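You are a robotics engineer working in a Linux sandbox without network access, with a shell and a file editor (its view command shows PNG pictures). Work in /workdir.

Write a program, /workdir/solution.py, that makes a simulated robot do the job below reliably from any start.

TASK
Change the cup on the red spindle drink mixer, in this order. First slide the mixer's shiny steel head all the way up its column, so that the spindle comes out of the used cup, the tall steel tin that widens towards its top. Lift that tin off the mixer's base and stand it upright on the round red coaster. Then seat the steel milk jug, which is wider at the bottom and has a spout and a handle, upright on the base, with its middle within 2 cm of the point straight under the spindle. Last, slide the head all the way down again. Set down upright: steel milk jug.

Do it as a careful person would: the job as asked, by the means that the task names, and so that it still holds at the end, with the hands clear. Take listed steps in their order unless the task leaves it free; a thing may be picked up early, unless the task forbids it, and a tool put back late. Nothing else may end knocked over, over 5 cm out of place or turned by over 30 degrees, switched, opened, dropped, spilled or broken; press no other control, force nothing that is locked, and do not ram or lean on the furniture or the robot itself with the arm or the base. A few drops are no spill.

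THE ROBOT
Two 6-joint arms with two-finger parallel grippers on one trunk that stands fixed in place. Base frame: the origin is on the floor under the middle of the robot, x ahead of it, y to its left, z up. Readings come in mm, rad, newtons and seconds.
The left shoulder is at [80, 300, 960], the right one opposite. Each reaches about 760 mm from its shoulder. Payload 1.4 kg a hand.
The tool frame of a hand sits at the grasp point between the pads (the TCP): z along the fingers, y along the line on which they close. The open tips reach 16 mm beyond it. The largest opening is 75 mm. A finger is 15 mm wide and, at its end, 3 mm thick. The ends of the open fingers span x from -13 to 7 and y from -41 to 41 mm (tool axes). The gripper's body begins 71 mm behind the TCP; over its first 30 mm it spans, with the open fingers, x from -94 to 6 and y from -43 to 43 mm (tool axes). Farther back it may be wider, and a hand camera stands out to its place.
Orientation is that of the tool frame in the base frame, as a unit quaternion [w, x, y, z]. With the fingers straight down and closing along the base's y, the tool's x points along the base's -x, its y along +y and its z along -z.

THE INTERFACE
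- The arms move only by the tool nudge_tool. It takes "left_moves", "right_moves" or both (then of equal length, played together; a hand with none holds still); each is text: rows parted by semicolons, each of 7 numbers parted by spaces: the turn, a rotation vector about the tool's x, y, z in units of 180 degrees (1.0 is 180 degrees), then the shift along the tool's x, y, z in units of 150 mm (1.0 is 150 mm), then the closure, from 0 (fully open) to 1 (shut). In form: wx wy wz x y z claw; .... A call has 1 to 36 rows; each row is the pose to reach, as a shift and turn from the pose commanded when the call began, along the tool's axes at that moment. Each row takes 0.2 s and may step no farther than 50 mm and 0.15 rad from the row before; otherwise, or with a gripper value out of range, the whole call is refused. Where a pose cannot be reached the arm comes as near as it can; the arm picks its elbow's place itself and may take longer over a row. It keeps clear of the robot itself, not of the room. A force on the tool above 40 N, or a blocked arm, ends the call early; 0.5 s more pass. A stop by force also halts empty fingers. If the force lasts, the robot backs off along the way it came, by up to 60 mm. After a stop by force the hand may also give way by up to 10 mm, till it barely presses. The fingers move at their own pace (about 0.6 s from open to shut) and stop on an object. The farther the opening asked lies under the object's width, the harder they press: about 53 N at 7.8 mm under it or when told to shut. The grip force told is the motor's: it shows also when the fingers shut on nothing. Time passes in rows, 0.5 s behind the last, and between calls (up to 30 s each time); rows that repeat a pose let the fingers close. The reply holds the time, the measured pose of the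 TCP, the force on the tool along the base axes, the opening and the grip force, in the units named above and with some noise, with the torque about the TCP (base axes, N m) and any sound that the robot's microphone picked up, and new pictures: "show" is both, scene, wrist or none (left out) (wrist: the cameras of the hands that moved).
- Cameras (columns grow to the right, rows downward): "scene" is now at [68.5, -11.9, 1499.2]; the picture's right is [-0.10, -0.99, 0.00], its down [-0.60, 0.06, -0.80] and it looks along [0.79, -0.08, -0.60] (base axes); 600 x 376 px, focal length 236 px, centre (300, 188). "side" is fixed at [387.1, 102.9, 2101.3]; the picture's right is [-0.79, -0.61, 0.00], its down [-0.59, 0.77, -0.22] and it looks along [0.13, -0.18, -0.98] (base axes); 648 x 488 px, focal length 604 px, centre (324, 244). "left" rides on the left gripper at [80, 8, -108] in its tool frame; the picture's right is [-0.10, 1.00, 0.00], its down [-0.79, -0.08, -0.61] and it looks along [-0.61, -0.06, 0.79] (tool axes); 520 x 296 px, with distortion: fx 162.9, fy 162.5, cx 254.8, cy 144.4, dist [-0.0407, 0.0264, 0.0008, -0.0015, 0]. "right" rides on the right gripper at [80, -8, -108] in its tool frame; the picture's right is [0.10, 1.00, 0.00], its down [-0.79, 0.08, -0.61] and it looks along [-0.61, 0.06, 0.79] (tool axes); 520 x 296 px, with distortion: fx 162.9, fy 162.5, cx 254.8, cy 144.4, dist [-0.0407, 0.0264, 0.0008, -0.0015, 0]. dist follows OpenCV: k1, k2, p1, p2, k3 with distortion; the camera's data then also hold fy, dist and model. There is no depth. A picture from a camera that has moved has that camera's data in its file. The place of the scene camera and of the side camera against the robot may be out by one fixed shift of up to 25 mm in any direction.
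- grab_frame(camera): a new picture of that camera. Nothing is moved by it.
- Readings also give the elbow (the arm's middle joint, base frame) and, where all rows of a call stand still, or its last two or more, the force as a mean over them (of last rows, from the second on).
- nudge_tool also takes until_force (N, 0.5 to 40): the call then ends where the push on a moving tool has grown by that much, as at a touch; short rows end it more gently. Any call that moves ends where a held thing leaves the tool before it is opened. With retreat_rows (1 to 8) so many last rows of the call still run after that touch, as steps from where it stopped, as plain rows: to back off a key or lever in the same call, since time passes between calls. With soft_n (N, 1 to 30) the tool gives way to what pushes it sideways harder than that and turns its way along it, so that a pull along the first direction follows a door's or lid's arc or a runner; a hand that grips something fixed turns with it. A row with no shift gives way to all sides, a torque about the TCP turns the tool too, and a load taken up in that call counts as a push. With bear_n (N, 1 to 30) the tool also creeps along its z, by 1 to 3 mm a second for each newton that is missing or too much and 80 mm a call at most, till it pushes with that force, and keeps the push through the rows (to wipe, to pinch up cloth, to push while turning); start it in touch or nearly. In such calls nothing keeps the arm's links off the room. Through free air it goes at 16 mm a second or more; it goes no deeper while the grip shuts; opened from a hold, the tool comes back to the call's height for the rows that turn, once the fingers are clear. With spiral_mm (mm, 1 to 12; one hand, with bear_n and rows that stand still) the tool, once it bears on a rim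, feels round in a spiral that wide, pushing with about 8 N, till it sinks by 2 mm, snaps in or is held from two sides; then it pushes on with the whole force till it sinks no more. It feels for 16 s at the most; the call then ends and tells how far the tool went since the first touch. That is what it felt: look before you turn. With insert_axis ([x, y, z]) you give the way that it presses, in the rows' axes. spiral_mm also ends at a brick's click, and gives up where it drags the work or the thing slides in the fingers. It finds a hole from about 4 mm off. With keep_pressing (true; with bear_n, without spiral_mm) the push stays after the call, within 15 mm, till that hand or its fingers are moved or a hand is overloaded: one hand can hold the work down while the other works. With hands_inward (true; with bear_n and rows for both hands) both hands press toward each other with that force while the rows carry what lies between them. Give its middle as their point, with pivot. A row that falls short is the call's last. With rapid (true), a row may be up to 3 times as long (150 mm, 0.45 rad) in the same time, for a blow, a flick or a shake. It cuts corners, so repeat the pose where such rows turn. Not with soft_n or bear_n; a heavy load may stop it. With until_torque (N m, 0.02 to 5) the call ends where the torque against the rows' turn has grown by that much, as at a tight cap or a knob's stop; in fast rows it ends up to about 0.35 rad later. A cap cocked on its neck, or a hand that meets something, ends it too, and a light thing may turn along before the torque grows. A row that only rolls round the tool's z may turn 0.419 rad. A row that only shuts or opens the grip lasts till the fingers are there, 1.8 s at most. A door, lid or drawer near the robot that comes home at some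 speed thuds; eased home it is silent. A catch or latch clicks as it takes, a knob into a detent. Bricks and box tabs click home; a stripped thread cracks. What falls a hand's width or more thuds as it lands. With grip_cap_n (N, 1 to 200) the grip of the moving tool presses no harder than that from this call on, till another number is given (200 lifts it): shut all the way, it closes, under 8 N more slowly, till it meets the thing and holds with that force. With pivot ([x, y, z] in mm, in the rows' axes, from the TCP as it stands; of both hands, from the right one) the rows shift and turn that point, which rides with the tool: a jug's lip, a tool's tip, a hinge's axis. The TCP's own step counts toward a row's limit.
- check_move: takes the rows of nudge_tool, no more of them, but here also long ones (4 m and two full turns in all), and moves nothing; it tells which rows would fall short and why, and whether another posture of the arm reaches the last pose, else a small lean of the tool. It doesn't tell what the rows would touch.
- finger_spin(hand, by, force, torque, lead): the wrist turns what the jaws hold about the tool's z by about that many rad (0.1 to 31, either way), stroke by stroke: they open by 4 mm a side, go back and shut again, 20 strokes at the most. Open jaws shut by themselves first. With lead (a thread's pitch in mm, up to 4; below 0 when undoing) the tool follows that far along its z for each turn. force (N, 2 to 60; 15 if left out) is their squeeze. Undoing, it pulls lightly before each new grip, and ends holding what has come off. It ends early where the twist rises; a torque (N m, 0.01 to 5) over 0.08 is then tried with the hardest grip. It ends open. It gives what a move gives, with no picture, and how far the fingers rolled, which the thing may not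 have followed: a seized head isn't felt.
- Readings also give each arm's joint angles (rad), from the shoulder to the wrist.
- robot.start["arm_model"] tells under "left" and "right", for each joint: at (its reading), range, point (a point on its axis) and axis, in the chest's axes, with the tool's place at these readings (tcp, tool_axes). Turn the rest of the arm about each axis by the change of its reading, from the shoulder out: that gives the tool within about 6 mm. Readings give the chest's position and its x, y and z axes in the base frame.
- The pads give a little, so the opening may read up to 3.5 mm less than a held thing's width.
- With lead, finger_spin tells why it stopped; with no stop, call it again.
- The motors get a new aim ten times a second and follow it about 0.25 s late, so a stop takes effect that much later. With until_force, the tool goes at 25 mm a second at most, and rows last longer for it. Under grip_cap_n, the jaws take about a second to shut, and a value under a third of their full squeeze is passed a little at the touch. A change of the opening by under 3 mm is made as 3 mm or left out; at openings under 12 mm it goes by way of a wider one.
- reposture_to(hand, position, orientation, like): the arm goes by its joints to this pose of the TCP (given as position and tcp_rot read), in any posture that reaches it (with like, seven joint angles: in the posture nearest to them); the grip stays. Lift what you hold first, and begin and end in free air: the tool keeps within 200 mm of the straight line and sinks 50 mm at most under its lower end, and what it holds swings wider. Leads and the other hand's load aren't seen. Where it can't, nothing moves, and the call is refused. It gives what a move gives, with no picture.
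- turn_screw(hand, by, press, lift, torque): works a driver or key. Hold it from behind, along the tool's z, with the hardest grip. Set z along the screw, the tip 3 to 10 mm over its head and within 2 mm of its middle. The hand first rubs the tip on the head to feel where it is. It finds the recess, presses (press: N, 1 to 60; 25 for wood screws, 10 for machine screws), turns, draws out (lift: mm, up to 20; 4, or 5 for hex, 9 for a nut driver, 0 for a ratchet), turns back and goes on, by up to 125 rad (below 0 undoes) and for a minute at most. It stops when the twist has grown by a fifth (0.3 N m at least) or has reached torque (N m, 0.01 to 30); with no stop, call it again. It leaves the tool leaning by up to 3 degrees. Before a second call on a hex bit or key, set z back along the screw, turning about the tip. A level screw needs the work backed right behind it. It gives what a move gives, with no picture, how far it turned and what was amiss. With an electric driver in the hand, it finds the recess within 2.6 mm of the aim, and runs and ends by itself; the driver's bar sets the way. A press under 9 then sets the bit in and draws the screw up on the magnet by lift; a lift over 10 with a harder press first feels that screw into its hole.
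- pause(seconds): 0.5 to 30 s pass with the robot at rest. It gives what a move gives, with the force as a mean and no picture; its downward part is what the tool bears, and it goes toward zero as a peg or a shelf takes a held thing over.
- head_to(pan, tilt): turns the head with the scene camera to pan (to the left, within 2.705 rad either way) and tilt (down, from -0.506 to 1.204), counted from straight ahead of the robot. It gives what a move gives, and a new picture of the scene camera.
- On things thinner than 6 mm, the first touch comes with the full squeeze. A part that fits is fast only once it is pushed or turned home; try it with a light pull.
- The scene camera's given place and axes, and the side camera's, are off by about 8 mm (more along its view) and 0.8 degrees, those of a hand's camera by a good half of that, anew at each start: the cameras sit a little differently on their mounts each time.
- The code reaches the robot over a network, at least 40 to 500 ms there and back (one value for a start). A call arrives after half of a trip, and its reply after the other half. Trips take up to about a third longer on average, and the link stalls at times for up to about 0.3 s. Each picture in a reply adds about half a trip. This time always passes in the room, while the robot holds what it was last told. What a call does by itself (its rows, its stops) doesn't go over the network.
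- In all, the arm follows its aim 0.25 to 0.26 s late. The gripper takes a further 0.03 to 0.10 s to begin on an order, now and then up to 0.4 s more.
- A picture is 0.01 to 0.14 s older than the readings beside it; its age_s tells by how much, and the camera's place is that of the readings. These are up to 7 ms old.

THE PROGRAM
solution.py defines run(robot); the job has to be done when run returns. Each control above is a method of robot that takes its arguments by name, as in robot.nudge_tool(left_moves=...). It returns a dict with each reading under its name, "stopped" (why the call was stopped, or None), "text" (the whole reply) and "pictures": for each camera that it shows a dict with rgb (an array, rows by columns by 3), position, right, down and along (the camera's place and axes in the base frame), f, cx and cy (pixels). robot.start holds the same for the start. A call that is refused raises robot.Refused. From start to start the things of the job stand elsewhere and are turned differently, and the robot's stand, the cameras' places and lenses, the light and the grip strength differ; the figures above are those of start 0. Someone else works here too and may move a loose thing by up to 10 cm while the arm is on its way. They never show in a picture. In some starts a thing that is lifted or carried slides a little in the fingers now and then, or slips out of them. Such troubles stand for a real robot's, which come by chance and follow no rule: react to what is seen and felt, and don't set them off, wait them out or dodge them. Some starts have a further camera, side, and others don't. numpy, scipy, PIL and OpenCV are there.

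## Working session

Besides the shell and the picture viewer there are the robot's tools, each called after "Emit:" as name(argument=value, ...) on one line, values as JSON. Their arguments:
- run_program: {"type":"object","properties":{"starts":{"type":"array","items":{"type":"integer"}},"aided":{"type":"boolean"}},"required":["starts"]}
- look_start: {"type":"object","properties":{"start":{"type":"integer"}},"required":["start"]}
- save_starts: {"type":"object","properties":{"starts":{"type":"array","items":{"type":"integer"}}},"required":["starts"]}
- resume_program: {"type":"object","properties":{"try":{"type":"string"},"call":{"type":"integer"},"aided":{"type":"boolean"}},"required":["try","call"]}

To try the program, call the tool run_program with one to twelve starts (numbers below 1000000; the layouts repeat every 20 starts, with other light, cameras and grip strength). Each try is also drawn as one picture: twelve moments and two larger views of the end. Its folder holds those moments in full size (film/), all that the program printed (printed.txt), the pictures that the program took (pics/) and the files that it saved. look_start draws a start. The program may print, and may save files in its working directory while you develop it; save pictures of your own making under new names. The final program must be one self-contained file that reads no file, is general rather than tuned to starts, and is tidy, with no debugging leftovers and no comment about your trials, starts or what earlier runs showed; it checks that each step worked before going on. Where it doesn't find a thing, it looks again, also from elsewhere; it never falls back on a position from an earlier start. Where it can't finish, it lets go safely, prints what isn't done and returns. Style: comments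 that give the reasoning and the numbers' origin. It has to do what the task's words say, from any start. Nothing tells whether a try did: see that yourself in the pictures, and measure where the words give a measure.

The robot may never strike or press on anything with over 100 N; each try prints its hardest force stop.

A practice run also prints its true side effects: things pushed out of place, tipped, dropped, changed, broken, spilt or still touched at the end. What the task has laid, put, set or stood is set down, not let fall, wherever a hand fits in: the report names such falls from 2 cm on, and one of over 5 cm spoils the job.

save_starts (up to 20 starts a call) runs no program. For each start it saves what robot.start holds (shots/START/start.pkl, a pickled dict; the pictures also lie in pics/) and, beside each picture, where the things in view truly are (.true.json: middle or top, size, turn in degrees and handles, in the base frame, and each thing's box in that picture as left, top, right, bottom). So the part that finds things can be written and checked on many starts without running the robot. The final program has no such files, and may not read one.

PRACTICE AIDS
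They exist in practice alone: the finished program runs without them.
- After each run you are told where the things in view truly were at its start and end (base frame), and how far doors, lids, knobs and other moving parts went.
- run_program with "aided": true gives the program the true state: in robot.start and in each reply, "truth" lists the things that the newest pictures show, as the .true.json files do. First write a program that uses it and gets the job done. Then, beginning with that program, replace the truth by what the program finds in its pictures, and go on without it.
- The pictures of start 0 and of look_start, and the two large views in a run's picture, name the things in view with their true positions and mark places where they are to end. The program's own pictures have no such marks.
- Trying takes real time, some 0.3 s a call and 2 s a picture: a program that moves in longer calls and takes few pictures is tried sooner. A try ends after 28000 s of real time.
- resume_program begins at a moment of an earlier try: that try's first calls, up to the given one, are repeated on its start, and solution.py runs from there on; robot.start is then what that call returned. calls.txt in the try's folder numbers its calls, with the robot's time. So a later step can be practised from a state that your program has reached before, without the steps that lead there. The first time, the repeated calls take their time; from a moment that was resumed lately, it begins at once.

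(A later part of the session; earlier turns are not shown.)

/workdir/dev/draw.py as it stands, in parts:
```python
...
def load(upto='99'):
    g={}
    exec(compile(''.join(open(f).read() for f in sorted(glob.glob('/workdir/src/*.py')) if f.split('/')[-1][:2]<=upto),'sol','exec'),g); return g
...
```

```bash
cd /workdir; cat src/70_lookout.py src/75_steps.py src/79_job.py
```

```text
class Lookout:
    """Keeps the bench up to date with the head's camera, and sets the hands right by it."""

    GAZES = (0.0, 0.68), (-0.4, 0.75), (0.4, 0.75)  # pan and tilt; the first shows the raised head too
    MOVED = 15  # the head's camera places things within 8 mm

    def __init__(self, link, arms, bench):
        self.link, self.arms, self.bench = link, arms, bench
        self.errors = {}

    def scene(self, gaze):
        """The head's picture, levelled by the room's edges and shifted to agree on the mixer; None without it."""
        bench = self.bench
        view = View(self.link.call("head_to", pan=gaze[0], tilt=gaze[1])["pictures"]["scene"])
        if gaze in self.errors:
            level, shift = self.errors[gaze]
            view.axes = view.axes @ level
        else:
            found = view.room_turn(np.radians(grid(*[span(2, 2)] * 3)))
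            level = np.eye(3) if found is None else turn(found)
            view.axes = view.axes @ level
            if MIXER in bench.place:
                shift, score = bench.displacement(view, [MIXER], (8, 6, 6))
            else:
                seat, yaw, score = bench.find_mixer(view)
            if score < 0.2:
                return None
            if MIXER not in bench.place:
                shift = (seat[2] - COUNTER - BASE_HEIGHT) * UP
                bench.place[MIXER] = seat - shift
                bench.yaw[MIXER] = bench.yaw[HEAD] = yaw
            self.errors[gaze] = level, shift
        view.eye = view.eye - shift
        return view

    def views(self):
        """Pictures from more and more places: the head's gazes, then each hand's."""
        for gaze in self.GAZES:
            view = self.scene(gaze)
            if view is not None:
                yield view
        if MIXER in self.bench.place:
            for arm in self.arms:
                for y in (250, 0):
                    yield arm.face(np.array([self.bench.place[MIXER][0] - 80, y * arm.side, COUNTER]), 0)
                arm.park()

    def spot(self, view, thing, radius=None):
        """Whether the view shows the thing: still in its place, or clearly in another, which is then noted."""
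        bench = self.bench
        known, stayed = bench.place.get(thing), 0.0
        if known is not None:
            place, score = bench.find(view, thing, known, 12)
            stayed = score if score and flat(place - known) <= self.MOVED else 0.0
            if thing is JUG and stayed > Bench.CLEAR and not radius:
                bench.see_handle(view, place)
        place, score = bench.find(view, thing, known, radius) if radius else bench.find(view, thing)
        if score > max(Bench.CLEAR, stayed + 0.05) and (known is None or flat(place - known) > self.MOVED):
            bench.note(view, thing, place)
            return True
        # The tin hides most of the coaster that it stands on.
        covered = thing is COASTER and known is not None and flat(bench.place.get(TIN, 0) - known) < Coaster.RADIUS
        return stayed > Bench.FAINT or covered

    def survey(self):
        """Find all the things of the job. The arms are parked."""
        bench, missing, seen = self.bench, [HEAD, TIN, JUG, COASTER], []
        for view in self.views():
            seen.append(view)
            if bench.edge is None:
                bench.edge = bench.find_edge(view)
            if HEAD in missing:
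                lift, score = bench.find_lift(view)
                if score > 0.08:
                    bench.set_lift(lift)
                    missing.remove(HEAD)
            missing = [thing for thing in missing if thing is HEAD or not self.spot(view, thing)]
            if not missing:
                return
        if not seen or HEAD in missing:
            raise Trouble("no picture shows the mixer with its head")
        # Where no picture shows a thing clearly, the best of them has to do; a closer look comes before any grasp.
        for thing in missing:
            view, place, score = max(((view, *bench.find(view, thing)) for view in seen), key=lambda found: found[2])
            if score < Bench.LIKELY:
                raise Trouble(f"no picture shows the {thing.name}")
            bench.note(view, thing, place)

    def watch(self, arm, held):
        """With a vessel in hand: whether another loose thing has been moved."""
        view = self.scene(self.GAZES[0])
        if view is None:
            return False
        view = view.without(*arm.hulls(), self.bench.hull(held))
        things = [thing for thing in (TIN, JUG, COASTER) if thing is not held]
        before = [self.bench.place[thing] for thing in things]
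        for thing in things:
            self.spot(view, thing, 110)
        return any(flat(self.bench.place[thing] - place) > 0 for thing, place in zip(things, before))

    def align(self, arm, view, things, doubt):
        """Set an arm right by things that its picture shows. Doubt is as in Bench.displacement."""
        bench, thing = self.bench, things[0]
        shift, score = bench.displacement(view, things, doubt)
        gone = score < Bench.FAINT
        if thing not in (MIXER, HEAD):
            place, elsewhere = bench.find(view, thing, bench.place[thing], 110)
            gone = gone or (elsewhere > score + 0.05 and flat(place - shift - bench.place[thing]) > self.MOVED)
            if gone:
                del bench.place[thing]
        if gone:
            raise Trouble(f"the {arm.name} hand's camera doesn't show the {thing.name} where it stood")
        arm.correct(view, shift)

    def align_held(self, arm, vessel, foot, axes):
        """Set an arm right by the vessel that it holds: the head's camera sees that and the goal alike."""
        view = self.scene(self.GAZES[0])
        if view is None:
            return
        view, doubt = view.without(*arm.hulls()), np.array([6, 5, 3])
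        shift, score = search(lambda x, blur: vessel.fit(view, foot + x, axes, blur) - 0.01 * ((x / doubt) ** 2).sum(1),
                              grid(span(15, 3), span(12, 3), [0]), (2, 2, 1), blur=0.7, starts=3)
        if score > 0.04:  # the hand hides half of it or more
            arm.shift = arm.shift - shift

    def sight(self, arm, thing, yaw):
        """Face a thing and set the arm right by it; for one on the mixer's base, by the mixer."""
        bench = self.bench
        view = arm.face(bench.place[thing], yaw)
        # Unsighted, the arm and the head's camera disagree by up to 40 mm; from posture to posture, by 10.
        doubt = (10, 8, 7) if arm.sighted else (16, 16, 14)
        if bench.over_base(bench.place[thing]):
            self.align(arm, view, [MIXER], doubt)
            for vessel in (TIN, JUG):
                before = bench.place[vessel]
                if bench.over_base(before):
                    self.refine(view, vessel)
                    # Pictures that differ by little show the same place, and their mean is nearer to it.
                    if flat(bench.place[vessel] - before) < 25:
                        bench.place[vessel] = (bench.place[vessel] + before) / 2
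            return
        if thing is JUG:
            place, score = bench.find(view, JUG, bench.place[JUG], 30)
            if score > Bench.LIKELY:
                bench.see_handle(view, place)
        self.align(arm, view, [thing], doubt)

    def refine(self, view, vessel):
        """Take a vessel's place from a hand's picture."""
        bench = self.bench
        expected = bench.place.pop(vessel)
        place, score = bench.find(view, vessel, expected, 45)
        if score < Bench.FAINT or (score < Bench.LIKELY and flat(place - expected) > self.MOVED):
            raise Trouble(f"the hand's camera doesn't show the {vessel.name} where it should stand")
        bench.note(view, vessel, place)


class Slide:
    """Slides the mixer's head to an end of its column, by the bar of its handle."""

    NEAR = 8  # the arm's readings tell the way along the column to within that

    def __init__(self, lookout, up):
        self.lookout, self.bench, self.up = lookout, lookout.bench, up
        self.arm = min(lookout.arms, key=lambda arm: flat(self.bench.place[MIXER] - arm.shoulder))
        self.ahead = heading(self.bench.yaw[MIXER])

    def bar(self):
        return self.bench.place[HEAD] + spin(self.bench.yaw[HEAD]) @ Head.BAR

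    def run(self):
        arm, bench = self.arm, self.bench
        self.lookout.sight(arm, MIXER, bench.yaw[MIXER])
        if not self.up and not bench.at_goal(JUG):
            raise Trouble("from close by, the jug isn't under the spindle")
        # The fingers close above and below the bar. Pointing them up a little lengthens the reach,
        # of which some is needed for the command: it leads by 80 mm while the head is pushed up.
        top = self.bar() + (Head.TRAVEL - bench.head_lift() + 80) * UP
        for pitch in (-5, -15):
            axes = attitude(bench.yaw[MIXER], pitch, -90 * arm.side)
            if arm.reaches(top, axes):
                break
        arm.spread(45)
        try:
            arm.travel((self.bar() - 110 * self.ahead, axes), within=6)
            view = arm.look()
            self.lookout.align(arm, view, [HEAD, MIXER], (7, 7, 7))
            arm.move((self.bar() - 45 * self.ahead, axes), within=4)
            arm.move((self.bar() - 4 * self.ahead, axes), within=3, speed=50)
            if not 6 < arm.grip(0) < 15:  # the bar is 12 mm thick
                raise Trouble("the fingers didn't shut on the bar of the mixer's head")
            arm.relax()
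            self.push()
        finally:
            arm.relax()
            arm.grip(45)
            place, axes = arm.pose()
            arm.move((place - np.clip(110 + (place - self.bar()) @ self.ahead, 0, 130) * self.ahead, axes), speed=80)

    def left(self):
        lift = self.bench.head_lift()
        return Head.TRAVEL - lift if self.up else lift

    def push(self):
        """Strokes along the column, until the head is felt at the end of its travel."""
        arm, bench = self.arm, self.bench
        way, stops = 1 if self.up else -1, 0
        # The head moves at about 17 N upwards and 4 N downwards: friction, and its own weight.
        force = 18 if self.up else -6
        (origin, axes), joints, lift = arm.read(), arm.joints(), bench.head_lift()

        def pushing(z, share):
            return arm.chain.leading(origin * (1, 1, 0) + z * UP, axes, share * force * UP, joints)

        for _ in range(14):
            z, left = arm.read()[0][2], self.left()
            # It jumps ahead by 10 to 17 mm as it breaks free, so the strokes are that much short of the end.
            stroke = way * np.clip(left - 12, np.clip(left + 6, 6, 12), 50)
            # A lead that bent the soft wrist would tip the mixer, so each command is that for a plain force.
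            rows = [pushing(z, share) for share in np.sin(np.linspace(0, np.pi / 2, 15)[1:])]
            rows += [pushing(z + part * stroke, 1) for part in np.minimum(np.arange(1, 16) / 14, 1)]
            rows += [pushing(z + stroke, share) for share in np.linspace(1, 0, 8)[1:]]
            stopped = False
            try:
                arm.play(rows)
            except Trouble:
                # Against the end stop, push and friction together can pass the arm's force limit.
                # The arm then backs off and takes the head along, so another stroke has to follow.
                stopped, stops = True, stops + 1
                if left > 25 or stops > 2:
                    raise
            now = arm.read()[0][2]
            bench.place[HEAD] = bench.place[MIXER] + (lift + now - origin[2]) * UP
            if self.left() <= (2 if stops else -2):
                return
            if way * (now - z) < 1.5 and not stopped:
                if left <= self.NEAR:
                    return
                force += 2 * way
                if abs(force) > (26 if self.up else 14):
                    break
        raise Trouble(f"the mixer's head stopped {bench.head_lift():.0f} mm up its column")


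class Carry:
    """Takes a vessel and stands it at its goal, or at a stop on the way."""

    def __init__(self, lookout, plan):
        self.lookout, self.bench, self.vessel, self.goal = lookout, lookout.bench, plan.vessel, GOALS[plan.vessel]
        self.hang = None
        self.follow(plan)

    def follow(self, plan):
        if plan.grasp is None:
            raise Trouble(f"no arm has a clear way for the {self.vessel.name}")
        self.plan, self.arm, self.grasp, self.held = plan, plan.grasp.arm, plan.grasp, plan.grasp
        self.yaw, self.stop, self.end_yaw = plan.yaw, plan.stop, plan.end_yaw

    def run(self):
        arm, bench, lookout, vessel = self.arm, self.bench, self.lookout, self.vessel
        lookout.sight(arm, vessel, self.yaw)
        if bench.at_goal(vessel):
            return
        self.follow(Plan(lookout.arms, bench, vessel, self.plan.aside))  # anew, with what the closer look has shown
        if self.arm is not arm:
            return
        end_shift = None
        if self.stop is None and flat(bench.place[self.goal] - bench.place[vessel]) > 80:
            # The vessel will block the hand's view, so the goal is sighted beforehand.
            shift = arm.shift
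            lookout.sight(arm, self.goal, self.end_yaw)
            end_shift, arm.shift = arm.shift, shift
        lookout.sight(arm, vessel, self.yaw)
        self.hover()
        origin, shift = bench.place[vessel], arm.shift
        try:
            self.take()
            try:
                self.bring(self.target, self.end_yaw, shift if end_shift is None else end_shift)
            except Trouble:
                if self.holds():
                    self.bring(lambda yaw: origin, self.yaw, shift)
                raise
        finally:
            self.let_go()
        view = arm.face(bench.place[vessel if self.stop is not None else self.goal], self.end_yaw)
        if bench.over_base(bench.place[vessel]):
            lookout.align(arm, view, [MIXER], (3, 3, 3))
        lookout.refine(view, vessel)

    def target(self, yaw):
        return self.held.aim(self.bench.place[self.goal], yaw) if self.stop is None else self.stop

    def hover(self):
        """A last look, from just before and above the rim: the steeper, the surer its range."""
        arm, foot = self.arm, self.bench.place[self.vessel]
        if self.bench.over_base(foot):
            pose = self.grasp.pose(foot, self.yaw, back=50, up=35)
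        else:
            place = self.grasp.pose(foot, self.yaw, back=35, up=65)[0]
            poses = [(place, attitude(self.yaw, pitch)) for pitch in (45, 35, 25, self.grasp.pitch)]
            pose = next((pose for pose in poses if arm.reaches(*pose)), poses[-1])
        arm.move(pose, within=6)
        self.lookout.align(arm, arm.look(), [self.vessel], (4, 5, 4))

    def holds(self):
        least, most = self.grasp.HOLDS
        return self.arm.claw == 1 and least < self.arm.reading("opening") < most

    def take(self):
        arm, grasp, foot = self.arm, self.grasp, self.bench.place[self.vessel]
        arm.spread(grasp.OPENING)
        arm.move(grasp.pose(foot, self.yaw, *grasp.entry), within=2.5, speed=60)
        if self.vessel is JUG:
            # There are just 2 mm to spare on each side. From here the picture is sure across, not in range.
            view = arm.look()
            shift, score = self.bench.displacement(view, [JUG], (2, 4, 3))
            if score > Bench.FAINT:
                arm.correct(view, shift)
            arm.move(grasp.pose(foot, self.yaw, *grasp.entry), within=2, speed=60)
        arm.move(grasp.pose(foot, self.yaw), within=2.5, speed=40)
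        gripped = arm.grip(0)
        if not self.holds():
            raise Trouble(f"the fingers didn't shut on the {self.vessel.name}")
        self.hang = np.r_[np.zeros(5), wrap(self.bench.yaw[self.vessel] - self.yaw)]
        self.held, arm.load = grasp.holding(self.hang), self.vessel.weight
        lift = Ways.low_hover(self.vessel) + 3 if self.bench.over_base(foot) else Ways.HOVER + 5
        arm.move(grasp.pose(foot + lift * UP, self.yaw), within=6, speed=40)
        self.check_hold()
        # The less wall lies in a pinch, the less it bulges. Settling takes up to 40 % of the opening.
        if arm.reading("opening") < gripped / 2:
            raise Trouble(f"the {self.vessel.name} has slid to the fingertips")
        self.measure()

    def check_hold(self):
        """Note where the vessel is, and make sure that it is still in the hand."""
        foot, yaw = self.held.foot()
        self.bench.place[self.vessel], self.bench.yaw[self.vessel] = foot, yaw + self.hang[5]
        if not self.holds():
            raise Trouble(f"the {self.vessel.name} has slipped out of the fingers")

    def measure(self):
        """How the vessel hangs in the grasp, from the hand's picture."""
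        arm, grasp, vessel = self.arm, self.grasp, self.vessel
        view = arm.look(holding=(vessel.hull() - self.held.offset) @ grasp.axes)
        doubt = np.array(grasp.SETTLES)

        def score(x, blur):  # x counts in spreads
            return vessel.fit(view, *grasp.placed(self.hang + x * doubt), blur) - 0.01 * (x ** 2).sum(1)

        guesses = grid(*[span(reach * bool(d), step) for d, reach, step in
                         zip(doubt, (3, 1.6, 2.2, 1, 1.8, 2), (1, 0.8, 0.75, 1, 0.6, 1))])
        self.hang = self.hang + doubt * search(score, guesses, 0.45 * (doubt > 0), starts=4)[0]
        self.held = grasp.holding(self.hang)

    def bring(self, target, yaw, end_shift):
        """Carry the vessel to just over target(yaw), in legs, looking about after each."""
        arm, way = self.arm, None
        while way is None or way:
            if way is None:
                ways = Ways(self.held, self.bench, self.plan.spare - 12)
                yaw = min(ways.yaws[ways.ends(target(yaw))[0]], key=lambda other: abs(other - yaw), default=yaw)
                way = ways.path(self.held.foot(), (target(yaw), yaw))
            # A leg ends where the vessel is low again.
            count = next((n for n in range(7, len(way)) if way[n - 1][0][2] < COUNTER + 60), len(way))
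            leg, way = way[:count], way[count:]
            # The arm's error goes over from that seen at the start to that seen at the end.
            arm.shift = arm.shift + (end_shift - arm.shift) * len(leg) / (len(leg) + len(way))
            arm.move(*[self.held.pose(*state) for state in leg], within=7, speed=80)
            self.check_hold()
            if self.lookout.watch(arm, self.vessel):
                way = None
        self.measure()
        self.lookout.align_held(arm, self.vessel, *self.grasp.placed(self.hang[None]))
        arm.move(self.held.pose(target(yaw) + 12 * UP, yaw), within=2.5, speed=50)
        self.check_hold()

    def lower(self):
        """Down in short steps until the hand sinks no more. Friction also holds it at times, so the
        farther from where the foot should touch, the more steps have to gain nothing."""
        arm, still = self.arm, 0
        for _ in range(40):
            z = arm.read()[0][2]
            arm.glide([(arm.command[0] - 5 * UP, arm.command[1])], 30)
            self.check_hold()
            foot = self.bench.place[self.vessel]
            height = foot[2] - self.bench.grounded(self.vessel, foot)[2]
            still = still + 1 if z - arm.read()[0][2] < 1.5 else 0
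            if still >= (1 if height < 4 else 2 if height < 9 else 4):
                return

    def let_go(self):
        """Set down what is held, open, and draw the fingers out up and back."""
        arm, bench, grasp, vessel = self.arm, self.bench, self.grasp, self.vessel
        try:
            if self.holds() and self.hang is not None:
                self.lower()
        finally:
            if self.hang is not None:
                bench.place[vessel] = bench.grounded(vessel, bench.place[vessel])
            arm.relax()
            arm.grip(grasp.OPENING)
            (place, axes), back = arm.pose(), -heading(grasp.foot()[1])
            clear = place + grasp.exit[0] * back + grasp.exit[1] * UP
            arm.move((clear, axes), (clear + (62 - grasp.exit[0]) * back + 15 * UP, axes), speed=50)


class Job:
    """Looks, does the first thing that is still to be done, and looks again."""

    ROUNDS = 25  # a job with no trouble takes up to seven
    REPEATS = 4  # so often the same trouble, and another try won't mend it

    def __init__(self, robot):
        link = Link(robot)
        self.arms, self.bench = (Arm(link, "left"), Arm(link, "right")), Bench()
        self.lookout = Lookout(link, self.arms, self.bench)
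        self.pushed = None  # the end to which the head was last felt to go: True for the top

    def undone(self):
        """What is left to do, in order, each with its step."""
        bench, steps = self.bench, []
        jug_done = bench.at_goal(JUG)
        if not jug_done and not (self.pushed is True and bench.head_lift() == Head.TRAVEL):
            steps.append(("slide the head up", lambda: self.slide(True)))
        if not bench.at_goal(TIN):
            steps.append(("stand the tin on the coaster", lambda: self.carry(TIN)))
        if not jug_done:
            steps.append(("seat the jug under the spindle", lambda: self.carry(JUG)))
        if not (jug_done and self.pushed is False and bench.head_lift() == 0):
            steps.append(("slide the head down", lambda: self.slide(False)))
        return steps

    def slide(self, up):
        Slide(self.lookout, up).run()
        self.pushed = up

    def carry(self, vessel):
        for arm in self.arms:
            if not arm.sighted:
                # How far an arm truly reaches decides where the other has to leave the vessel.
                near = min((MIXER, COASTER), key=lambda thing: flat(self.bench.place[thing] - arm.shoulder))
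                self.lookout.sight(arm, near, 0)
                self.clear()
        if vessel is JUG and self.bench.over_base(self.bench.place[JUG]):
            # A further grasp has its own risk, so each try at a better seat asks for less margin.
            self.bench.doubt = max(self.bench.doubt - 0.75, 0)
        Carry(self.lookout, plan_carry(self.arms, self.bench, vessel)).run()

    def clear(self):
        """Park the arms: first straight back till the hand is before the mixer, then aside."""
        for arm in self.arms:
            place, axes = arm.pose()
            if place[2] < COUNTER + 30:
                # The hands start low before the counter's edge.
                arm.travel((place + (-40, 0, 150), attitude(0, 75)))
                arm.park()
            elif flat(place - arm.parking) > 50:
                front = self.bench.place[MIXER][0] - 170 if MIXER in self.bench.place else place[0]
                arm.travel((np.array([min(place[0], front), place[1], max(place[2], Arm.CRUISE)]), axes))
                arm.park()

    def run(self):
        """Gives what is left undone. A step that fails is tried anew from a fresh look."""
        left, troubles = ["all of it"], []
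        for _ in range(self.ROUNDS):
            try:
                self.clear()
                self.lookout.survey()
                steps = self.undone()
                left = [name for name, _ in steps]
                if not steps:
                    break
                steps[0][1]()
                troubles = []
            except Trouble as trouble:
                print(f"Trouble: {trouble}.")
                troubles.append(str(trouble))
                if troubles.count(str(trouble)) == self.REPEATS:
                    break
        try:
            self.clear()
        except Trouble as trouble:
            print(f"Trouble: {trouble}.")
        return left


def run(robot):
    left = Job(robot).run()
    print("Not done: " + "; ".join(left) + "." if left else "Done.")
```

```bash
cd /workdir; sed -n 1,72p src/60_plan.py; cat dev/s.sh; cat dev/log.py
```

```text
class Grasp:
    """A hold on a vessel. Offset and axes give the tool against its foot while the hand points straight ahead.

    Each kind tells the jaws' OPENING on the way to it, the least and most
    that they read while it HOLDS, and the RISKS of its pitches: how readily
    each lets go. Its entry and exit are ways back and up from the hold.
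    """

    # The shut hand, as faces (normal in tool axes with y unsigned, distance): the tips,
    # under side and top, the fingers' slanting backs and sides, and the body's sides.
    FACES = np.array([(0, 0, 1, 16), (1, 0, 0, 7), (-1, 0, 0, 94),
                      (-0.73, 0, 0.68, 20), (0, 0.96, 0.29, 7.5), (0, 1, 0, 35)])

    def __init__(self, arm, vessel, pitch):
        self.arm, self.vessel, self.pitch = arm, vessel, pitch
        self.risk = self.RISKS[pitch]
        self.cost = 900 * (self.risk - 1)  # like all costs, in mm of way
        self.axes = attitude(0, pitch)
        self.handle = None

    def pose(self, foot, yaw, back=0.0, up=0.0):
        turned = spin(yaw)
        return foot + turned @ (self.offset + np.array([-back, 0, up])), turned @ self.axes

    def foot(self):
        """Where the vessel's foot is by the hand's pose, and the hand's yaw."""
        place, axes = self.arm.pose()
        turned = axes @ self.axes.T
        return place - turned @ self.offset, bearing(turned[:, 0])

    def handle_cost(self, handle):
        """For the vessel's handle at an angle from the hand's yaw."""
        return np.zeros(np.shape(handle))

    def hanging(self, hangs):
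        """The foot's shift and the vessel's axes for each hang: a shift, a lean aside and ahead, and a yaw."""
        lean = turn(np.radians(hangs[:, 3:] * (1, 1, 0)))
        return self.offset + hangs[:, :3] - lean @ self.offset, lean @ spin(hangs[:, 5])

    def placed(self, hangs):
        """For each hang: the vessel's foot and axes on the bench, by the hand's pose."""
        shift, axes = self.hanging(hangs)
        place, tool = self.arm.pose()
        turned = tool @ self.axes.T
        return place + (shift - self.offset) @ turned.T, turned @ axes

    def holding(self, hang):
        """This grasp as it is with the vessel hanging so; its height then goes by the foot's low edge."""
        (shift,), (axes,) = self.hanging(hang[None])
        held = copy.copy(self)
        held.offset = self.offset - shift + self.vessel.foot * flat(axes[:, 2]) * UP
        held.handle = hang[5] if self.vessel is JUG else None
        return held

    def aim(self, goal, yaw):
        """Where the foot is to stand: the jug's two middles go to either side of the spindle."""
        return goal - (0 * heading(yaw) if self.handle is None else Jug.MIDDLE / 2 * heading(yaw + self.handle))

    def parts(self, back=0.0, up=0.0):
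        """The hand's low parts as balls against the vessel's foot: its camera, stalk and fingers."""
        balls = [((80, 8 * self.arm.side, -108), 26), ((40, 0, -120), 26)]
        for y in (-self.HOLDS[0] / 2, self.HOLDS[0] / 2):
            balls += [((-15, y, -55), 30), ((-5, y, 0), 15)]
        return [(self.offset + np.array([-back, 0, up]) + self.axes @ c - r * UP, r) for c, r in balls]

    def spindle_cost(self, bench, feet, yaws, opening):
        """Grows as the hand nears the raised spindle. The faces overstate the fingers by about 5 mm,
        and the soft arm gives way to a brush of 12 more."""
        place, axes = self.pose(feet, yaws)
        points, radii = bench.overhead()
#!/bin/bash
# s.sh run pattern [n]
grep -E "$2" /workdir/runs/$1/dbg.txt | sed -E 's/ +/ /g; s/\[ /[/g; s/\. /  /g; s/ +/ /g; s/the commanded pose.*//; s/\.\]/]/g' | cut -c1-${4:-170} | head -${3:-60}


import pickle, functools, traceback, time as _time
np.set_printoptions(precision=1,suppress=True,linewidth=200)
LOG=[]; TRUTH={}; EV=[]; _F=open('dbg.txt','w'); _J=[]
NAMES={TIN:'mixing tin',JUG:'steel milk jug',COASTER:'cork coaster',MIXER:'drink mixer base'}
def say(*a):
    t=LOG[-1].get('time_s',0) if LOG else 0
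    print('%5.1f %3d'%(t,len(LOG)),*a,file=_F,flush=True)
def true(t):
    if t is HEAD: return true(MIXER)+TRUTH.get('mixer head',{}).get('now',np.nan)*UP
    x=TRUTH.get(NAMES[t])
    if x is None: return np.full(3,np.nan)
    if t is MIXER: return np.array(x['top'],float)
    p=np.r_[x['centre'][:2],x['foot_top_z'][1 if t is COASTER else 0]]
    return p-16*heading(x['yaw']) if t is JUG else p
def tv(v):
    x=TRUTH.get(NAMES[v]); return f"T{true(v)} tilt {x['tilt']} yaw {x['yaw']}" if x else ''
_call=Link.call
def _note(r):
    for t in r.get('truth') or []:
        if t['name'] in TRUTH and t['name'] in ('mixing tin','steel milk jug','cork coaster','drink mixer'):
            d=np.subtract(t['centre'],TRUTH[t['name']]['centre'])
            if np.linalg.norm(d)>6 and not any((r.get(h+'_opening',99)<32 or r.get(h+'_gripper_force',0)>20) and np.linalg.norm(np.subtract(r[h+'_position'],t['centre']))<110 for h in ('left','right')):
                say('!! MOVED',t['name'],d,'yaw',t.get('yaw'),'tilt',t.get('tilt'),'L',np.subtract(r.get('left_position',[0]*3),t['centre'])+d,'R',np.subtract(r.get('right_position',[0]*3),t['centre'])+d)
        TRUTH[t['name']]=t
def call(self,control,**a):
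    r=_call(self,control,**a); LOG.append(dict(r,control=control)); _note(r)
    heard=[l for l in r['text'].split('\n') if 'heard' in l]
    if r['stopped'] or heard or control=='reposture_to': say('!! call',control,r['stopped'],heard)
    return r
def pic(self,c):
    r=self.robot.grab_frame(camera=c); LOG.append({**self.readings,**r,'control':'grab'}); _note(r); return r['pictures'][c]
Link.call=call; Link.picture=pic
def after(cls,name,fn):
    old=getattr(cls,name)
    def new(self,*a,**k):
        try: r=old(self,*a,**k)
        except Trouble as e:
            if not hasattr(e,'told'): say('!! TROUBLE in',name,e); e.told=1
            raise
        fn(self,r,*a,**k); return r
    setattr(cls,name,new)
def keep(kind,view,**k):
    EV.append(dict(k,kind=kind,i=len(LOG),T=dict(TRUTH),v={**view.__dict__,'_fields':{}},place={t.name:p for t,p in _J[0].bench.place.items()},yaw={t.name:p for t,p in _J[0].bench.yaw.items()}))
after(Job,'__init__',lambda s,r,robot:(_J.append(s),_note(robot.start)))
def _survey(s,r):
    b=s.bench; m=b.place[MIXER]-true(MIXER)
    say('SURVEY frame',m,'yaw %.1f'%b.yaw[MIXER],'lift',b.head_lift(),*[f"{t.name} {b.place[t][:2]} e{(b.place[t]-true(t)-m)[:2]}" for t in (TIN,JUG,COASTER)],'jugyaw %.0f'%b.yaw[JUG])
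after(Lookout,'survey',_survey)
def _disp(s,r,view,things,doubt):
    say('  disp',[t.name for t in things],r[0],'%.2f'%r[1]); keep('disp',view,things=[t.name for t in things],doubt=doubt,r=r)
after(Bench,'displacement',_disp)
def _find(s,r,view,thing,around=None,radius=0):
    if r[0] is not None and radius not in (12,4):
        known=s.place.get(thing)
        if radius in (30,45) or (known is not None and flat(r[0]-known)>15 and r[1]>0.2) or known is None:
            say('  find',thing.name,radius,r[0],'%.2f'%r[1],'err',r[0]-true(thing)-s.place[MIXER]+true(MIXER),tv(thing))
    if radius==45: keep('refine',view,thing=thing.name,r=r)
after(Bench,'find',_find)
after(Bench,'see_handle',lambda s,r,v,p:say('  YAW %.0f'%s.yaw[JUG],'margin %.3f'%-s.belief[7:-6].max(),tv(JUG)))
after(Lookout,'align',lambda s,r,arm,view,things,doubt:say('  align',arm.name,'shift',arm.shift,'bend',np.degrees(arm.bend),'true shift',arm.shift+s.bench.place[things[0]]-true(things[0]),'mount',np.median(arm.mounts,0)))
after(Lookout,'watch',lambda s,r,*a:r and say('!! WATCH saw a move',*[f"{t.name} {s.bench.place[t][:2]} {tv(t)}" for t in (TIN,JUG,COASTER)]))
after(Lookout,'refine',lambda *a:0); after(Lookout,'sight',lambda *a:0)
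after(Carry,'follow',lambda s,r,*a:say('PLAN',s.vessel.name,s.arm.name,int(np.sign(round(s.grasp.offset[1]))),s.grasp.pitch,s.yaw,s.stop,s.end_yaw,'spare',s.plan.spare,'cost %.0f/%.0f'%(s.plan.spent,s.plan.cost)))
def _st(msg):
    def f(s,r,*a,**k):
        arm=s.arm; foot,yaw=s.held.foot(); m=s.bench.place[MIXER]-true(MIXER)
        say('  '+msg,'foot',foot-m,'op',arm.reading('opening'),'trim',arm.trim[:3],tv(s.vessel))
    return f
for n in ('check_hold','hover','let_go'): after(Carry,n,_st(n))
after(Carry,'measure',lambda s,r:say('  HANG',s.hang,'bend',np.degrees(s.arm.bend),'handle %.0f'%(s.held.foot()[1]+s.hang[5]),tv(s.vessel)))
after(Carry,'bring',lambda s,r,target,yaw,sh:say('  AIM',target(yaw)-s.bench.place[MIXER]+true(MIXER),'true goal',true(s.goal)))
after(Carry,'take',lambda *a:0)
after(Lookout,'align_held',lambda s,r,arm,v,foot,axes:say('  HELD shift',arm.shift,'was mid',foot[0]+axes[0][:,2]*v.height/2-s.bench.place[MIXER]+true(MIXER),tv(v)))
after(Arm,'grip',lambda s,r,o:say('  grip',o,r,s.reading('gripper_force'),tv(TIN),tv(JUG)))
_look=Arm.look
def look(self,holding=None):
    v=_look(self,holding); keep('look',v,arm=self.name,pose=self.pose(),shift=self.shift,bend=self.bend,held=holding is not None); return v
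Arm.look=look
_play=Arm.play
def play(self,commands):
    try: _play(self,commands)
    finally: LOG[-1]['command']=self.command
    if len(commands)==36 and self.claw==1 and self.load==0:
        h=TRUTH.get('mixer head',{}); say('  stroke z %.1f'%self.read()[0][2],h.get('now'),'mixer',true(MIXER),TRUTH.get('drink mixer',{}).get('tilt'),TRUTH.get('drink mixer',{}).get('yaw'))
Arm.play=play
after(Slide,'run',lambda s,r:say('SLID',s.up,s.bench.head_lift(),TRUTH.get('mixer head',{}).get('now')))
_run=run
def run(robot):
    t=_time.process_time()
    try: _run(robot)
    except Exception: say(traceback.format_exc()); raise
    finally:
        if TRUTH:
            j=np.array(TRUTH[NAMES[JUG]]['centre'])-true(MIXER)
            say('END tin',(true(TIN)-true(COASTER))[:2],'jug axis',(true(JUG)-true(MIXER))[:2],'box',j[:2],'worst %.1f'%max(flat(j),flat(true(JUG)-true(MIXER))),'head',TRUTH['mixer head']['now'],'cpu %.0f'%(_time.process_time()-t))
        pickle.dump([{k:v for k,v in r.items() if k!='pictures' or 'scene' in (v or {})} for r in LOG],open('log.pkl','wb')); pickle.dump(EV,open('ev.pkl','wb'))
```

```bash
cd /workdir; dev/s.sh 026_start214 'PLAN|grip|check_hold|HANG|TROUBLE|SLID|MOVED|let_go|END|call' 40 220; echo; dev/s.sh 026_start118 'PLAN|grip|check_hold|HANG|TROUBLE|SLID|MOVED|let_go|END|call' 40 220
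```

```text
 31.2 13 grip 0 9.8 57.2 T[720 -190 920] tilt 0 yaw 0.0 T[568 67 900] tilt 0 yaw 0.0
 76.7 21 grip 45 44.4 0.1 T[720 -190 920] tilt 0 yaw 0.0 T[568 67 900] tilt 0 yaw 0.0
 79.2 22 SLID True 120 119.9
 96.5 29 PLAN jug left 0 20 -20.0 [675.1 -1.1 900 ] -20.0 spare 6 cost 189/2724
119.5 31 PLAN jug right 0 12 20.0 [675.1 -31.1 900 ] 30.0 spare 6 cost 311/2748
132.2 34 PLAN jug left 0 12 -20.0 [675.1 -31.1 900 ] -20.0 spare 6 cost 308/2764
157.9 36 PLAN jug left 0 12 -20.0 [675.1 -31.1 900 ] -20.0 spare 6 cost 308/2764
186.3 48 grip 0 71.4 57.1 T[720 -190 920] tilt 0 yaw 0.0 T[571.1 63.4 900 ] tilt 0 yaw -5.0
190.3 50 check_hold foot [565.3 63.6 923.4] op 71.4 trim [0.8 -0.6 11.2] T[571.1 64.4 919 ] tilt 1 yaw -5.0
190.3 51 HANG [3.6 0.5 -1.4 -0.3 0.7 17.1] bend [1.3 3.4 0.4] handle -3 T[571.1 64.4 919 ] tilt 1 yaw -5.0
202.7 53 check_hold foot [661.7 -24.6 925.1] op 70.3 trim [0.3 -2.5 -6 ] T[666.1 -20.1 917 ] tilt 0 yaw -7.0
206.1 55 check_hold foot [687.2 -28 920.9] op 70.3 trim [0.3 -2.5 -6 ] T[690.1 -26.1 912 ] tilt 0 yaw -7.0
207.5 57 HANG [4.9 0 -3.6 -0.7 0.5 17.9] bend [1.4 3.6 -0 ] handle -2 T[690.1 -26.1 912 ] tilt 0 yaw -7.0
218.3 60 check_hold foot [690.2 -24.2 911.6] op 70.3 trim [2.3 2 -5.1] T[693.1 -20.3 905 ] tilt 1 yaw -6.0
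219.6 61 check_hold foot [690.7 -24.3 910.1] op 70.3 trim [2.3 2 -5.1] T[693.1 -20.3 904 ] tilt 1 yaw -6.0
220.9 62 check_hold foot [691.7 -25 905.8] op 70.3 trim [2.3 2 -5.1] T[694.1 -20.3 900 ] tilt 0 yaw -6.0
222.2 63 check_hold foot [693.3 -25.8 906 ] op 70.3 trim [2.3 2 -5.1] T[695.1 -20.3 900 ] tilt 0 yaw -6.0
223.4 64 check_hold foot [694.9 -26.9 905.5] op 70.3 trim [2.3 2 -5.1] T[696.1 -21.3 900 ] tilt 0 yaw -6.0
226.4 66 grip 75.0 74.9 0.1 T[720 -190 920] tilt 0 yaw 0.0 T[696.1 -21.3 900 ] tilt 0 yaw -6.0
229.2 67 let_go foot [637.2 -4.5 938.1] op 74.9 trim [0 0 0] T[696.1 -21.3 900 ] tilt 0 yaw -6.0
239.2 72 PLAN tin right -1 20 -10.0 [555.1 -61.1 900 ] 20.0 spare 6 cost 2288/4259
252.5 74 PLAN tin right -1 20 -10.0 [555.1 -61.1 900 ] 20.0 spare 6 cost 2425/4395
276.3 83 grip 0 7.7 56.9 T[716 -189 919] tilt 2 yaw 7.0 T[696.1 -21.3 900 ] tilt 0 yaw -6.0
278.4 84 check_hold foot [724 -191.8 937.8] op 2.1 trim [2.7 -1.6 -2.9] T[721 -193 917] tilt 7 yaw -10.0
278.4 84 !! TROUBLE in take the tin has slid to the fingertips
279.7 85 check_hold foot [726.5 -191.4 936.6] op 2.1 trim [2.7 -1.6 -2.9] T[724 -192 917] tilt 6 yaw -9.0
281.0 86 check_hold foot [730.1 -191.1 935.4] op 2.1 trim [2.7 -1.6 -2.9] T[727 -191 918] tilt 5 yaw -9.0
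282.2 87 check_hold foot [732.3 -191.1 934.7] op 2.1 trim [2.7 -1.6 -2.9] T[729 -191 919] tilt 4 yaw -9.0
283.5 88 check_hold foot [735 -190.6 934.3] op 2.1 trim [2.7 -1.6 -2.9] T[731 -190 919] tilt 3 yaw -9.0
284.8 89 check_hold foot [736.6 -190.3 933.6] op 2.1 trim [2.7 -1.6 -2.9] T[733 -190 919] tilt 3 yaw -9.0
286.1 90 check_hold foot [738.3 -190.1 933.2] op 2.1 trim [2.7 -1.6 -2.9] T[734 -190 919] tilt 2 yaw -9.0
289.6 92 grip 28.0 28.0 0.0 T[733 -189 920] tilt 0 yaw -11.0 T[696.1 -21.3 900 ] tilt 0 yaw -6.0
292.5 93 let_go foot [678.6 -178.9 968.8] op 28.0 trim [0 0 0] T[733 -189 920] tilt 0 yaw -11.0
298.8 96 PLAN tin right -1 17 0.0 [555.1 -136.1 900 ] 10.0 spare 6 cost 5540/7792
311.2 98 PLAN tin right -1 17 0.0 [555.1 -91.1 900 ] 20.0 spare -6 cost 5472/7485
339.9 106 grip 0 4.5 57.1 T[734 -189 919] tilt 2 yaw -2.0 T[696.1 -21.3 900 ] tilt 0 yaw -6.0
344.4 109 check_hold foot [731.7 -191 928.8] op 3.8 trim [-3.1 -0.3 8.2] T[734 -189 920] tilt 2 yaw -6.0
344.4 110 HANG [1.8 1.4 -4.8 0.7 -2.8 -0.2] bend [1.1 -3.9 -1.3] handle -0 T[734 -189 920] tilt 2 yaw -6.0
349.6 112 check_hold foot [645.3 -190.7 933.5] op 3.8 trim [-0.7 0.9 11 ] T[643 -194 933] tilt 4 yaw -6.0
354.2 114 !! MOVED mixing tin [-29 -92 -66] yaw 7.0 tilt 84 L [-323.5 585.1 116.2] R [-37.7 -27.3 62.9]

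 32.1 14 grip 0 9.8 54.0 T[720 -240 920] tilt 0 yaw 0.0 T[608 -14 900] tilt 0 yaw 0.0
 77.3 22 grip 45 44.6 0.0 T[720 -240 920] tilt 0 yaw 0.0 T[608 -14 900] tilt 0 yaw 0.0
 79.6 23 SLID True 120 119.9
 98.2 30 PLAN jug right 0 20 20.0 [698.2 -64.7 900 ] 20.0 spare 6 cost 142/2439
122.0 32 PLAN jug right 0 20 10.0 [698.2 -64.7 900 ] 20.0 spare 6 cost 162/2458
149.6 47 grip 0 71.8 54.3 T[720 -240 920] tilt 0 yaw 0.0 T[612.1 -11.4 900 ] tilt 0 yaw 5.0
154.2 50 check_hold foot [606.6 -12.6 927.8] op 71.8 trim [-0.1 -0.8 13.7] T[614.1 -10.4 926 ] tilt 0 yaw 5.0
154.2 51 HANG [2.2 0.9 0.3 0 0.5 -8.7] bend [-1.1 0.9 -0.6] handle 2 T[614.1 -10.4 926 ] tilt 0 yaw 5.0
164.7 53 check_hold foot [690.2 -74.9 920.1] op 71.8 trim [2.7 -1.2 -4.5] T[697.5 -75.1 921 ] tilt 1 yaw 15.0
165.9 55 HANG [8.9 0.7 4.6 -0.5 0.3 -12.3] bend [-0.8 0.4 -0 ] handle 8 T[697.5 -75.1 921 ] tilt 1 yaw 15.0
179.4 61 check_hold foot [690.4 -74.7 912.1] op 71.7 trim [-1.8 0.1 14.7] T[693.5 -75.9 907 ] tilt 0 yaw 14.0
180.6 62 check_hold foot [691 -74.8 914.1] op 71.7 trim [-1.8 0.1 14.7] T[694.5 -75.9 909 ] tilt 1 yaw 14.0
181.8 63 check_hold foot [689.1 -76 905.4] op 71.7 trim [-1.8 0.1 14.7] T[691.5 -76.9 900 ] tilt 0 yaw 14.0
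183.0 64 check_hold foot [690.3 -75.2 905.3] op 71.7 trim [-1.8 0.1 14.7] T[693.5 -75.9 900 ] tilt 0 yaw 14.0
184.2 65 check_hold foot [691.5 -75 905.2] op 71.7 trim [-1.8 0.1 14.7] T[693.5 -75.9 900 ] tilt 1 yaw 14.0
187.6 67 grip 75.0 75.0 0.1 T[720 -240 920] tilt 0 yaw 0.0 T[693.5 -75.9 900 ] tilt 0 yaw 14.0
190.4 68 let_go foot [632 -97.1 939.2] op 75.0 trim [0 0 0] T[693.5 -75.9 900 ] tilt 0 yaw 14.0
199.3 73 PLAN tin right 1 25 20.0 [578.2 -4.7 900 ] 30.0 spare 6 cost 1723/3792
212.6 75 PLAN tin right -1 25 -10.0 [608.2 70.3 900 ] 30.0 spare 6 cost 1467/3432
242.9 90 grip 0 8.3 53.8 T[718 -241 919] tilt 2 yaw 4.0 T[693.5 -75.9 900 ] tilt 0 yaw 14.0
244.6 91 check_hold foot [717.5 -241.3 930.7] op 8.2 trim [0.3 -0.7 -5.1] T[715 -242 930] tilt 1 yaw 4.0
244.6 92 HANG [-4 0 1.1 -0.4 -0.2 10 ] bend [-0.6 0.5 -0.5] handle -0 T[715 -242 930] tilt 1 yaw 4.0
249.4 93 !! MOVED mixing tin [-143 55 -59] yaw 80.0 tilt 84 L [-417.1 612.9 114.4] R [-95.7 -40.7 76.2]
249.4 93 !! call nudge_tool stopped in row 10 (right hand): the held thing left the tool; 
249.4 93 !! TROUBLE in bring the right arm was stopped: stopped in row 10 (right hand): the held thing left the tool; 
250.6 94 !! MOVED mixing tin [2 11 -1] yaw 80.0 tilt 84 L [-274.1 557.8 173.4] R [47.3 -95.7 135.2]
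252.4 95 grip 28.0 28.0 0.0 T[575 -173 870] tilt 85 yaw 80.0 T[693.5 -75.9 900 ] tilt 0 yaw 14.0
255.3 96 let_go foot [566.4 -231.8 992 ] op 28.0 trim [0 0 0] T[575 -173 870] tilt 85 yaw 80.0
292.9 111 !! TROUBLE in survey no picture shows the tin
327.6 124 !! TROUBLE in survey no picture shows the tin
361.1 137 !! TROUBLE in survey no picture shows the tin
397.2 150 !! TROUBLE in survey no picture shows the tin
397.2 150 END tin [-106 -341] jug axis [-26.5 164.1] box [-11 168] worst 168.4 head 119.8 cpu 126
```

```bash
cd /workdir; cat dev/f2.py; python3 - <<'E'
import pickle,numpy as np
for r,idx in (('026_start118',(90,91,92,93,94)),('026_start214',(83,84,109,112,113,114,115))):
    L=pickle.load(open(f'runs/{r}/log.pkl','rb'))
    for i in idx:
        x=L[i-1]; print(r,i,x['control'],x.get('time_s'),x.get('stopped'),x['right_position'],x['right_opening'],x['right_gripper_force'],x['right_contact_force'],[l for l in x.get('text','').split('\n') if 'heard' in l or 'slid' in l])
E
grep -n "" runs/026_start118/calls.txt | sed -n 92,95p | cut -c1-1500
```

```text
import pickle,sys,glob,numpy as np
np.set_printoptions(precision=0,suppress=True,linewidth=200)
for d in sorted(glob.glob(f'runs/{sys.argv[1]}_start*')):
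    L=pickle.load(open(d+'/log.pkl','rb'))
    for h in ('left','right'):
        held=lambda r: r[h+'_opening']<14 and r[h+'_position'][2]<1215
        for k in range(1,len(L)-1):
            a,b=L[k-1],L[k]
            if held(a) and held(b) and ((b.get('stopped') and b['control']!='grab' and h in b['stopped']) or abs(a[h+'_opening']-b[h+'_opening'])>1.0 or b[h+'_gripper_force']<30):
                out=[]
                for r in (a,b):
                    j=[t for t in r.get('truth') or [] if t['name'] in('steel milk jug','mixing tin')]
                    j=sorted(j,key=lambda t:np.linalg.norm(np.subtract(t['centre'],r[h+'_position'])))[:1]
                    out.append('%.1f %s op %.1f F %.0f %s'%(r['time_s'],np.array(r[h+'_position']),r[h+'_opening'],r[h+'_gripper_force'],j and '%s %s t%d y%d'%(j[0]['name'][-3:],np.array(j[0]['centre']),j[0]['tilt'],j[0]['yaw'])))
                print(d[-2:],k,h[0],' -> '.join(out),'STOP' if b.get('stopped') else '')
026_start118 90 nudge_tool 242.9 None [715.5, -281.5, 1045.2] 8.3 53.8 [-2.6, -0.8, -1.4] []
026_start118 91 nudge_tool 244.6 None [713.6, -281.5, 1056.0] 8.2 53.5 [-6.5, -0.6, -3.6] []
026_start118 92 grab 244.6 None [713.6, -281.5, 1056.0] 8.2 53.5 [-6.5, -0.6, -3.6] []
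026_start118 93 nudge_tool 249.4 stopped in row 10 (right hand): the held thing left the tool; the commanded pose is now the measured one [619.3, -282.7, 1072.2] 0.0 41.4 [0.2, 0.4, -0.3] []
026_start118 94 nudge_tool 250.6 None [619.3, -282.7, 1072.2] 0.0 41.9 [0.2, 0.6, -0.1] []
026_start214 83 nudge_tool 276.3 None [720.7, -234.8, 1032.7] 7.7 56.9 [-6.7, -0.2, 0.1] []
026_start214 84 nudge_tool 278.4 None [724.3, -235.2, 1048.4] 2.1 56.8 [10.4, 2.3, 3.5] []
026_start214 109 nudge_tool 344.4 None [741.0, -234.1, 1040.4] 3.8 56.6 [5.4, -0.3, -2.2] []
026_start214 112 nudge_tool 349.6 None [645.7, -237.3, 1051.7] 3.8 56.1 [6.7, 0.1, -0.7] []
026_start214 113 head_to 351.0 None [645.7, -237.3, 1051.6] 3.8 57.2 [4.2, -0.5, -1.3] []
026_start214 114 nudge_tool 354.2 stopped in row 7 (right hand): the held thing left the tool; the commanded pose is now the measured one [605.3, -221.3, 1064.9] 0.0 38.7 [0.3, 0.3, 0.2] []
026_start214 115 nudge_tool 355.6 None [605.3, -221.4, 1064.9] 0.0 38.5 [-0.3, 0.5, 0.2] []
92:92 244.9 s grab_frame
93:93 249.4 s nudge_tool
94:94 250.6 s nudge_tool
95:95 252.4 s nudge_tool
```

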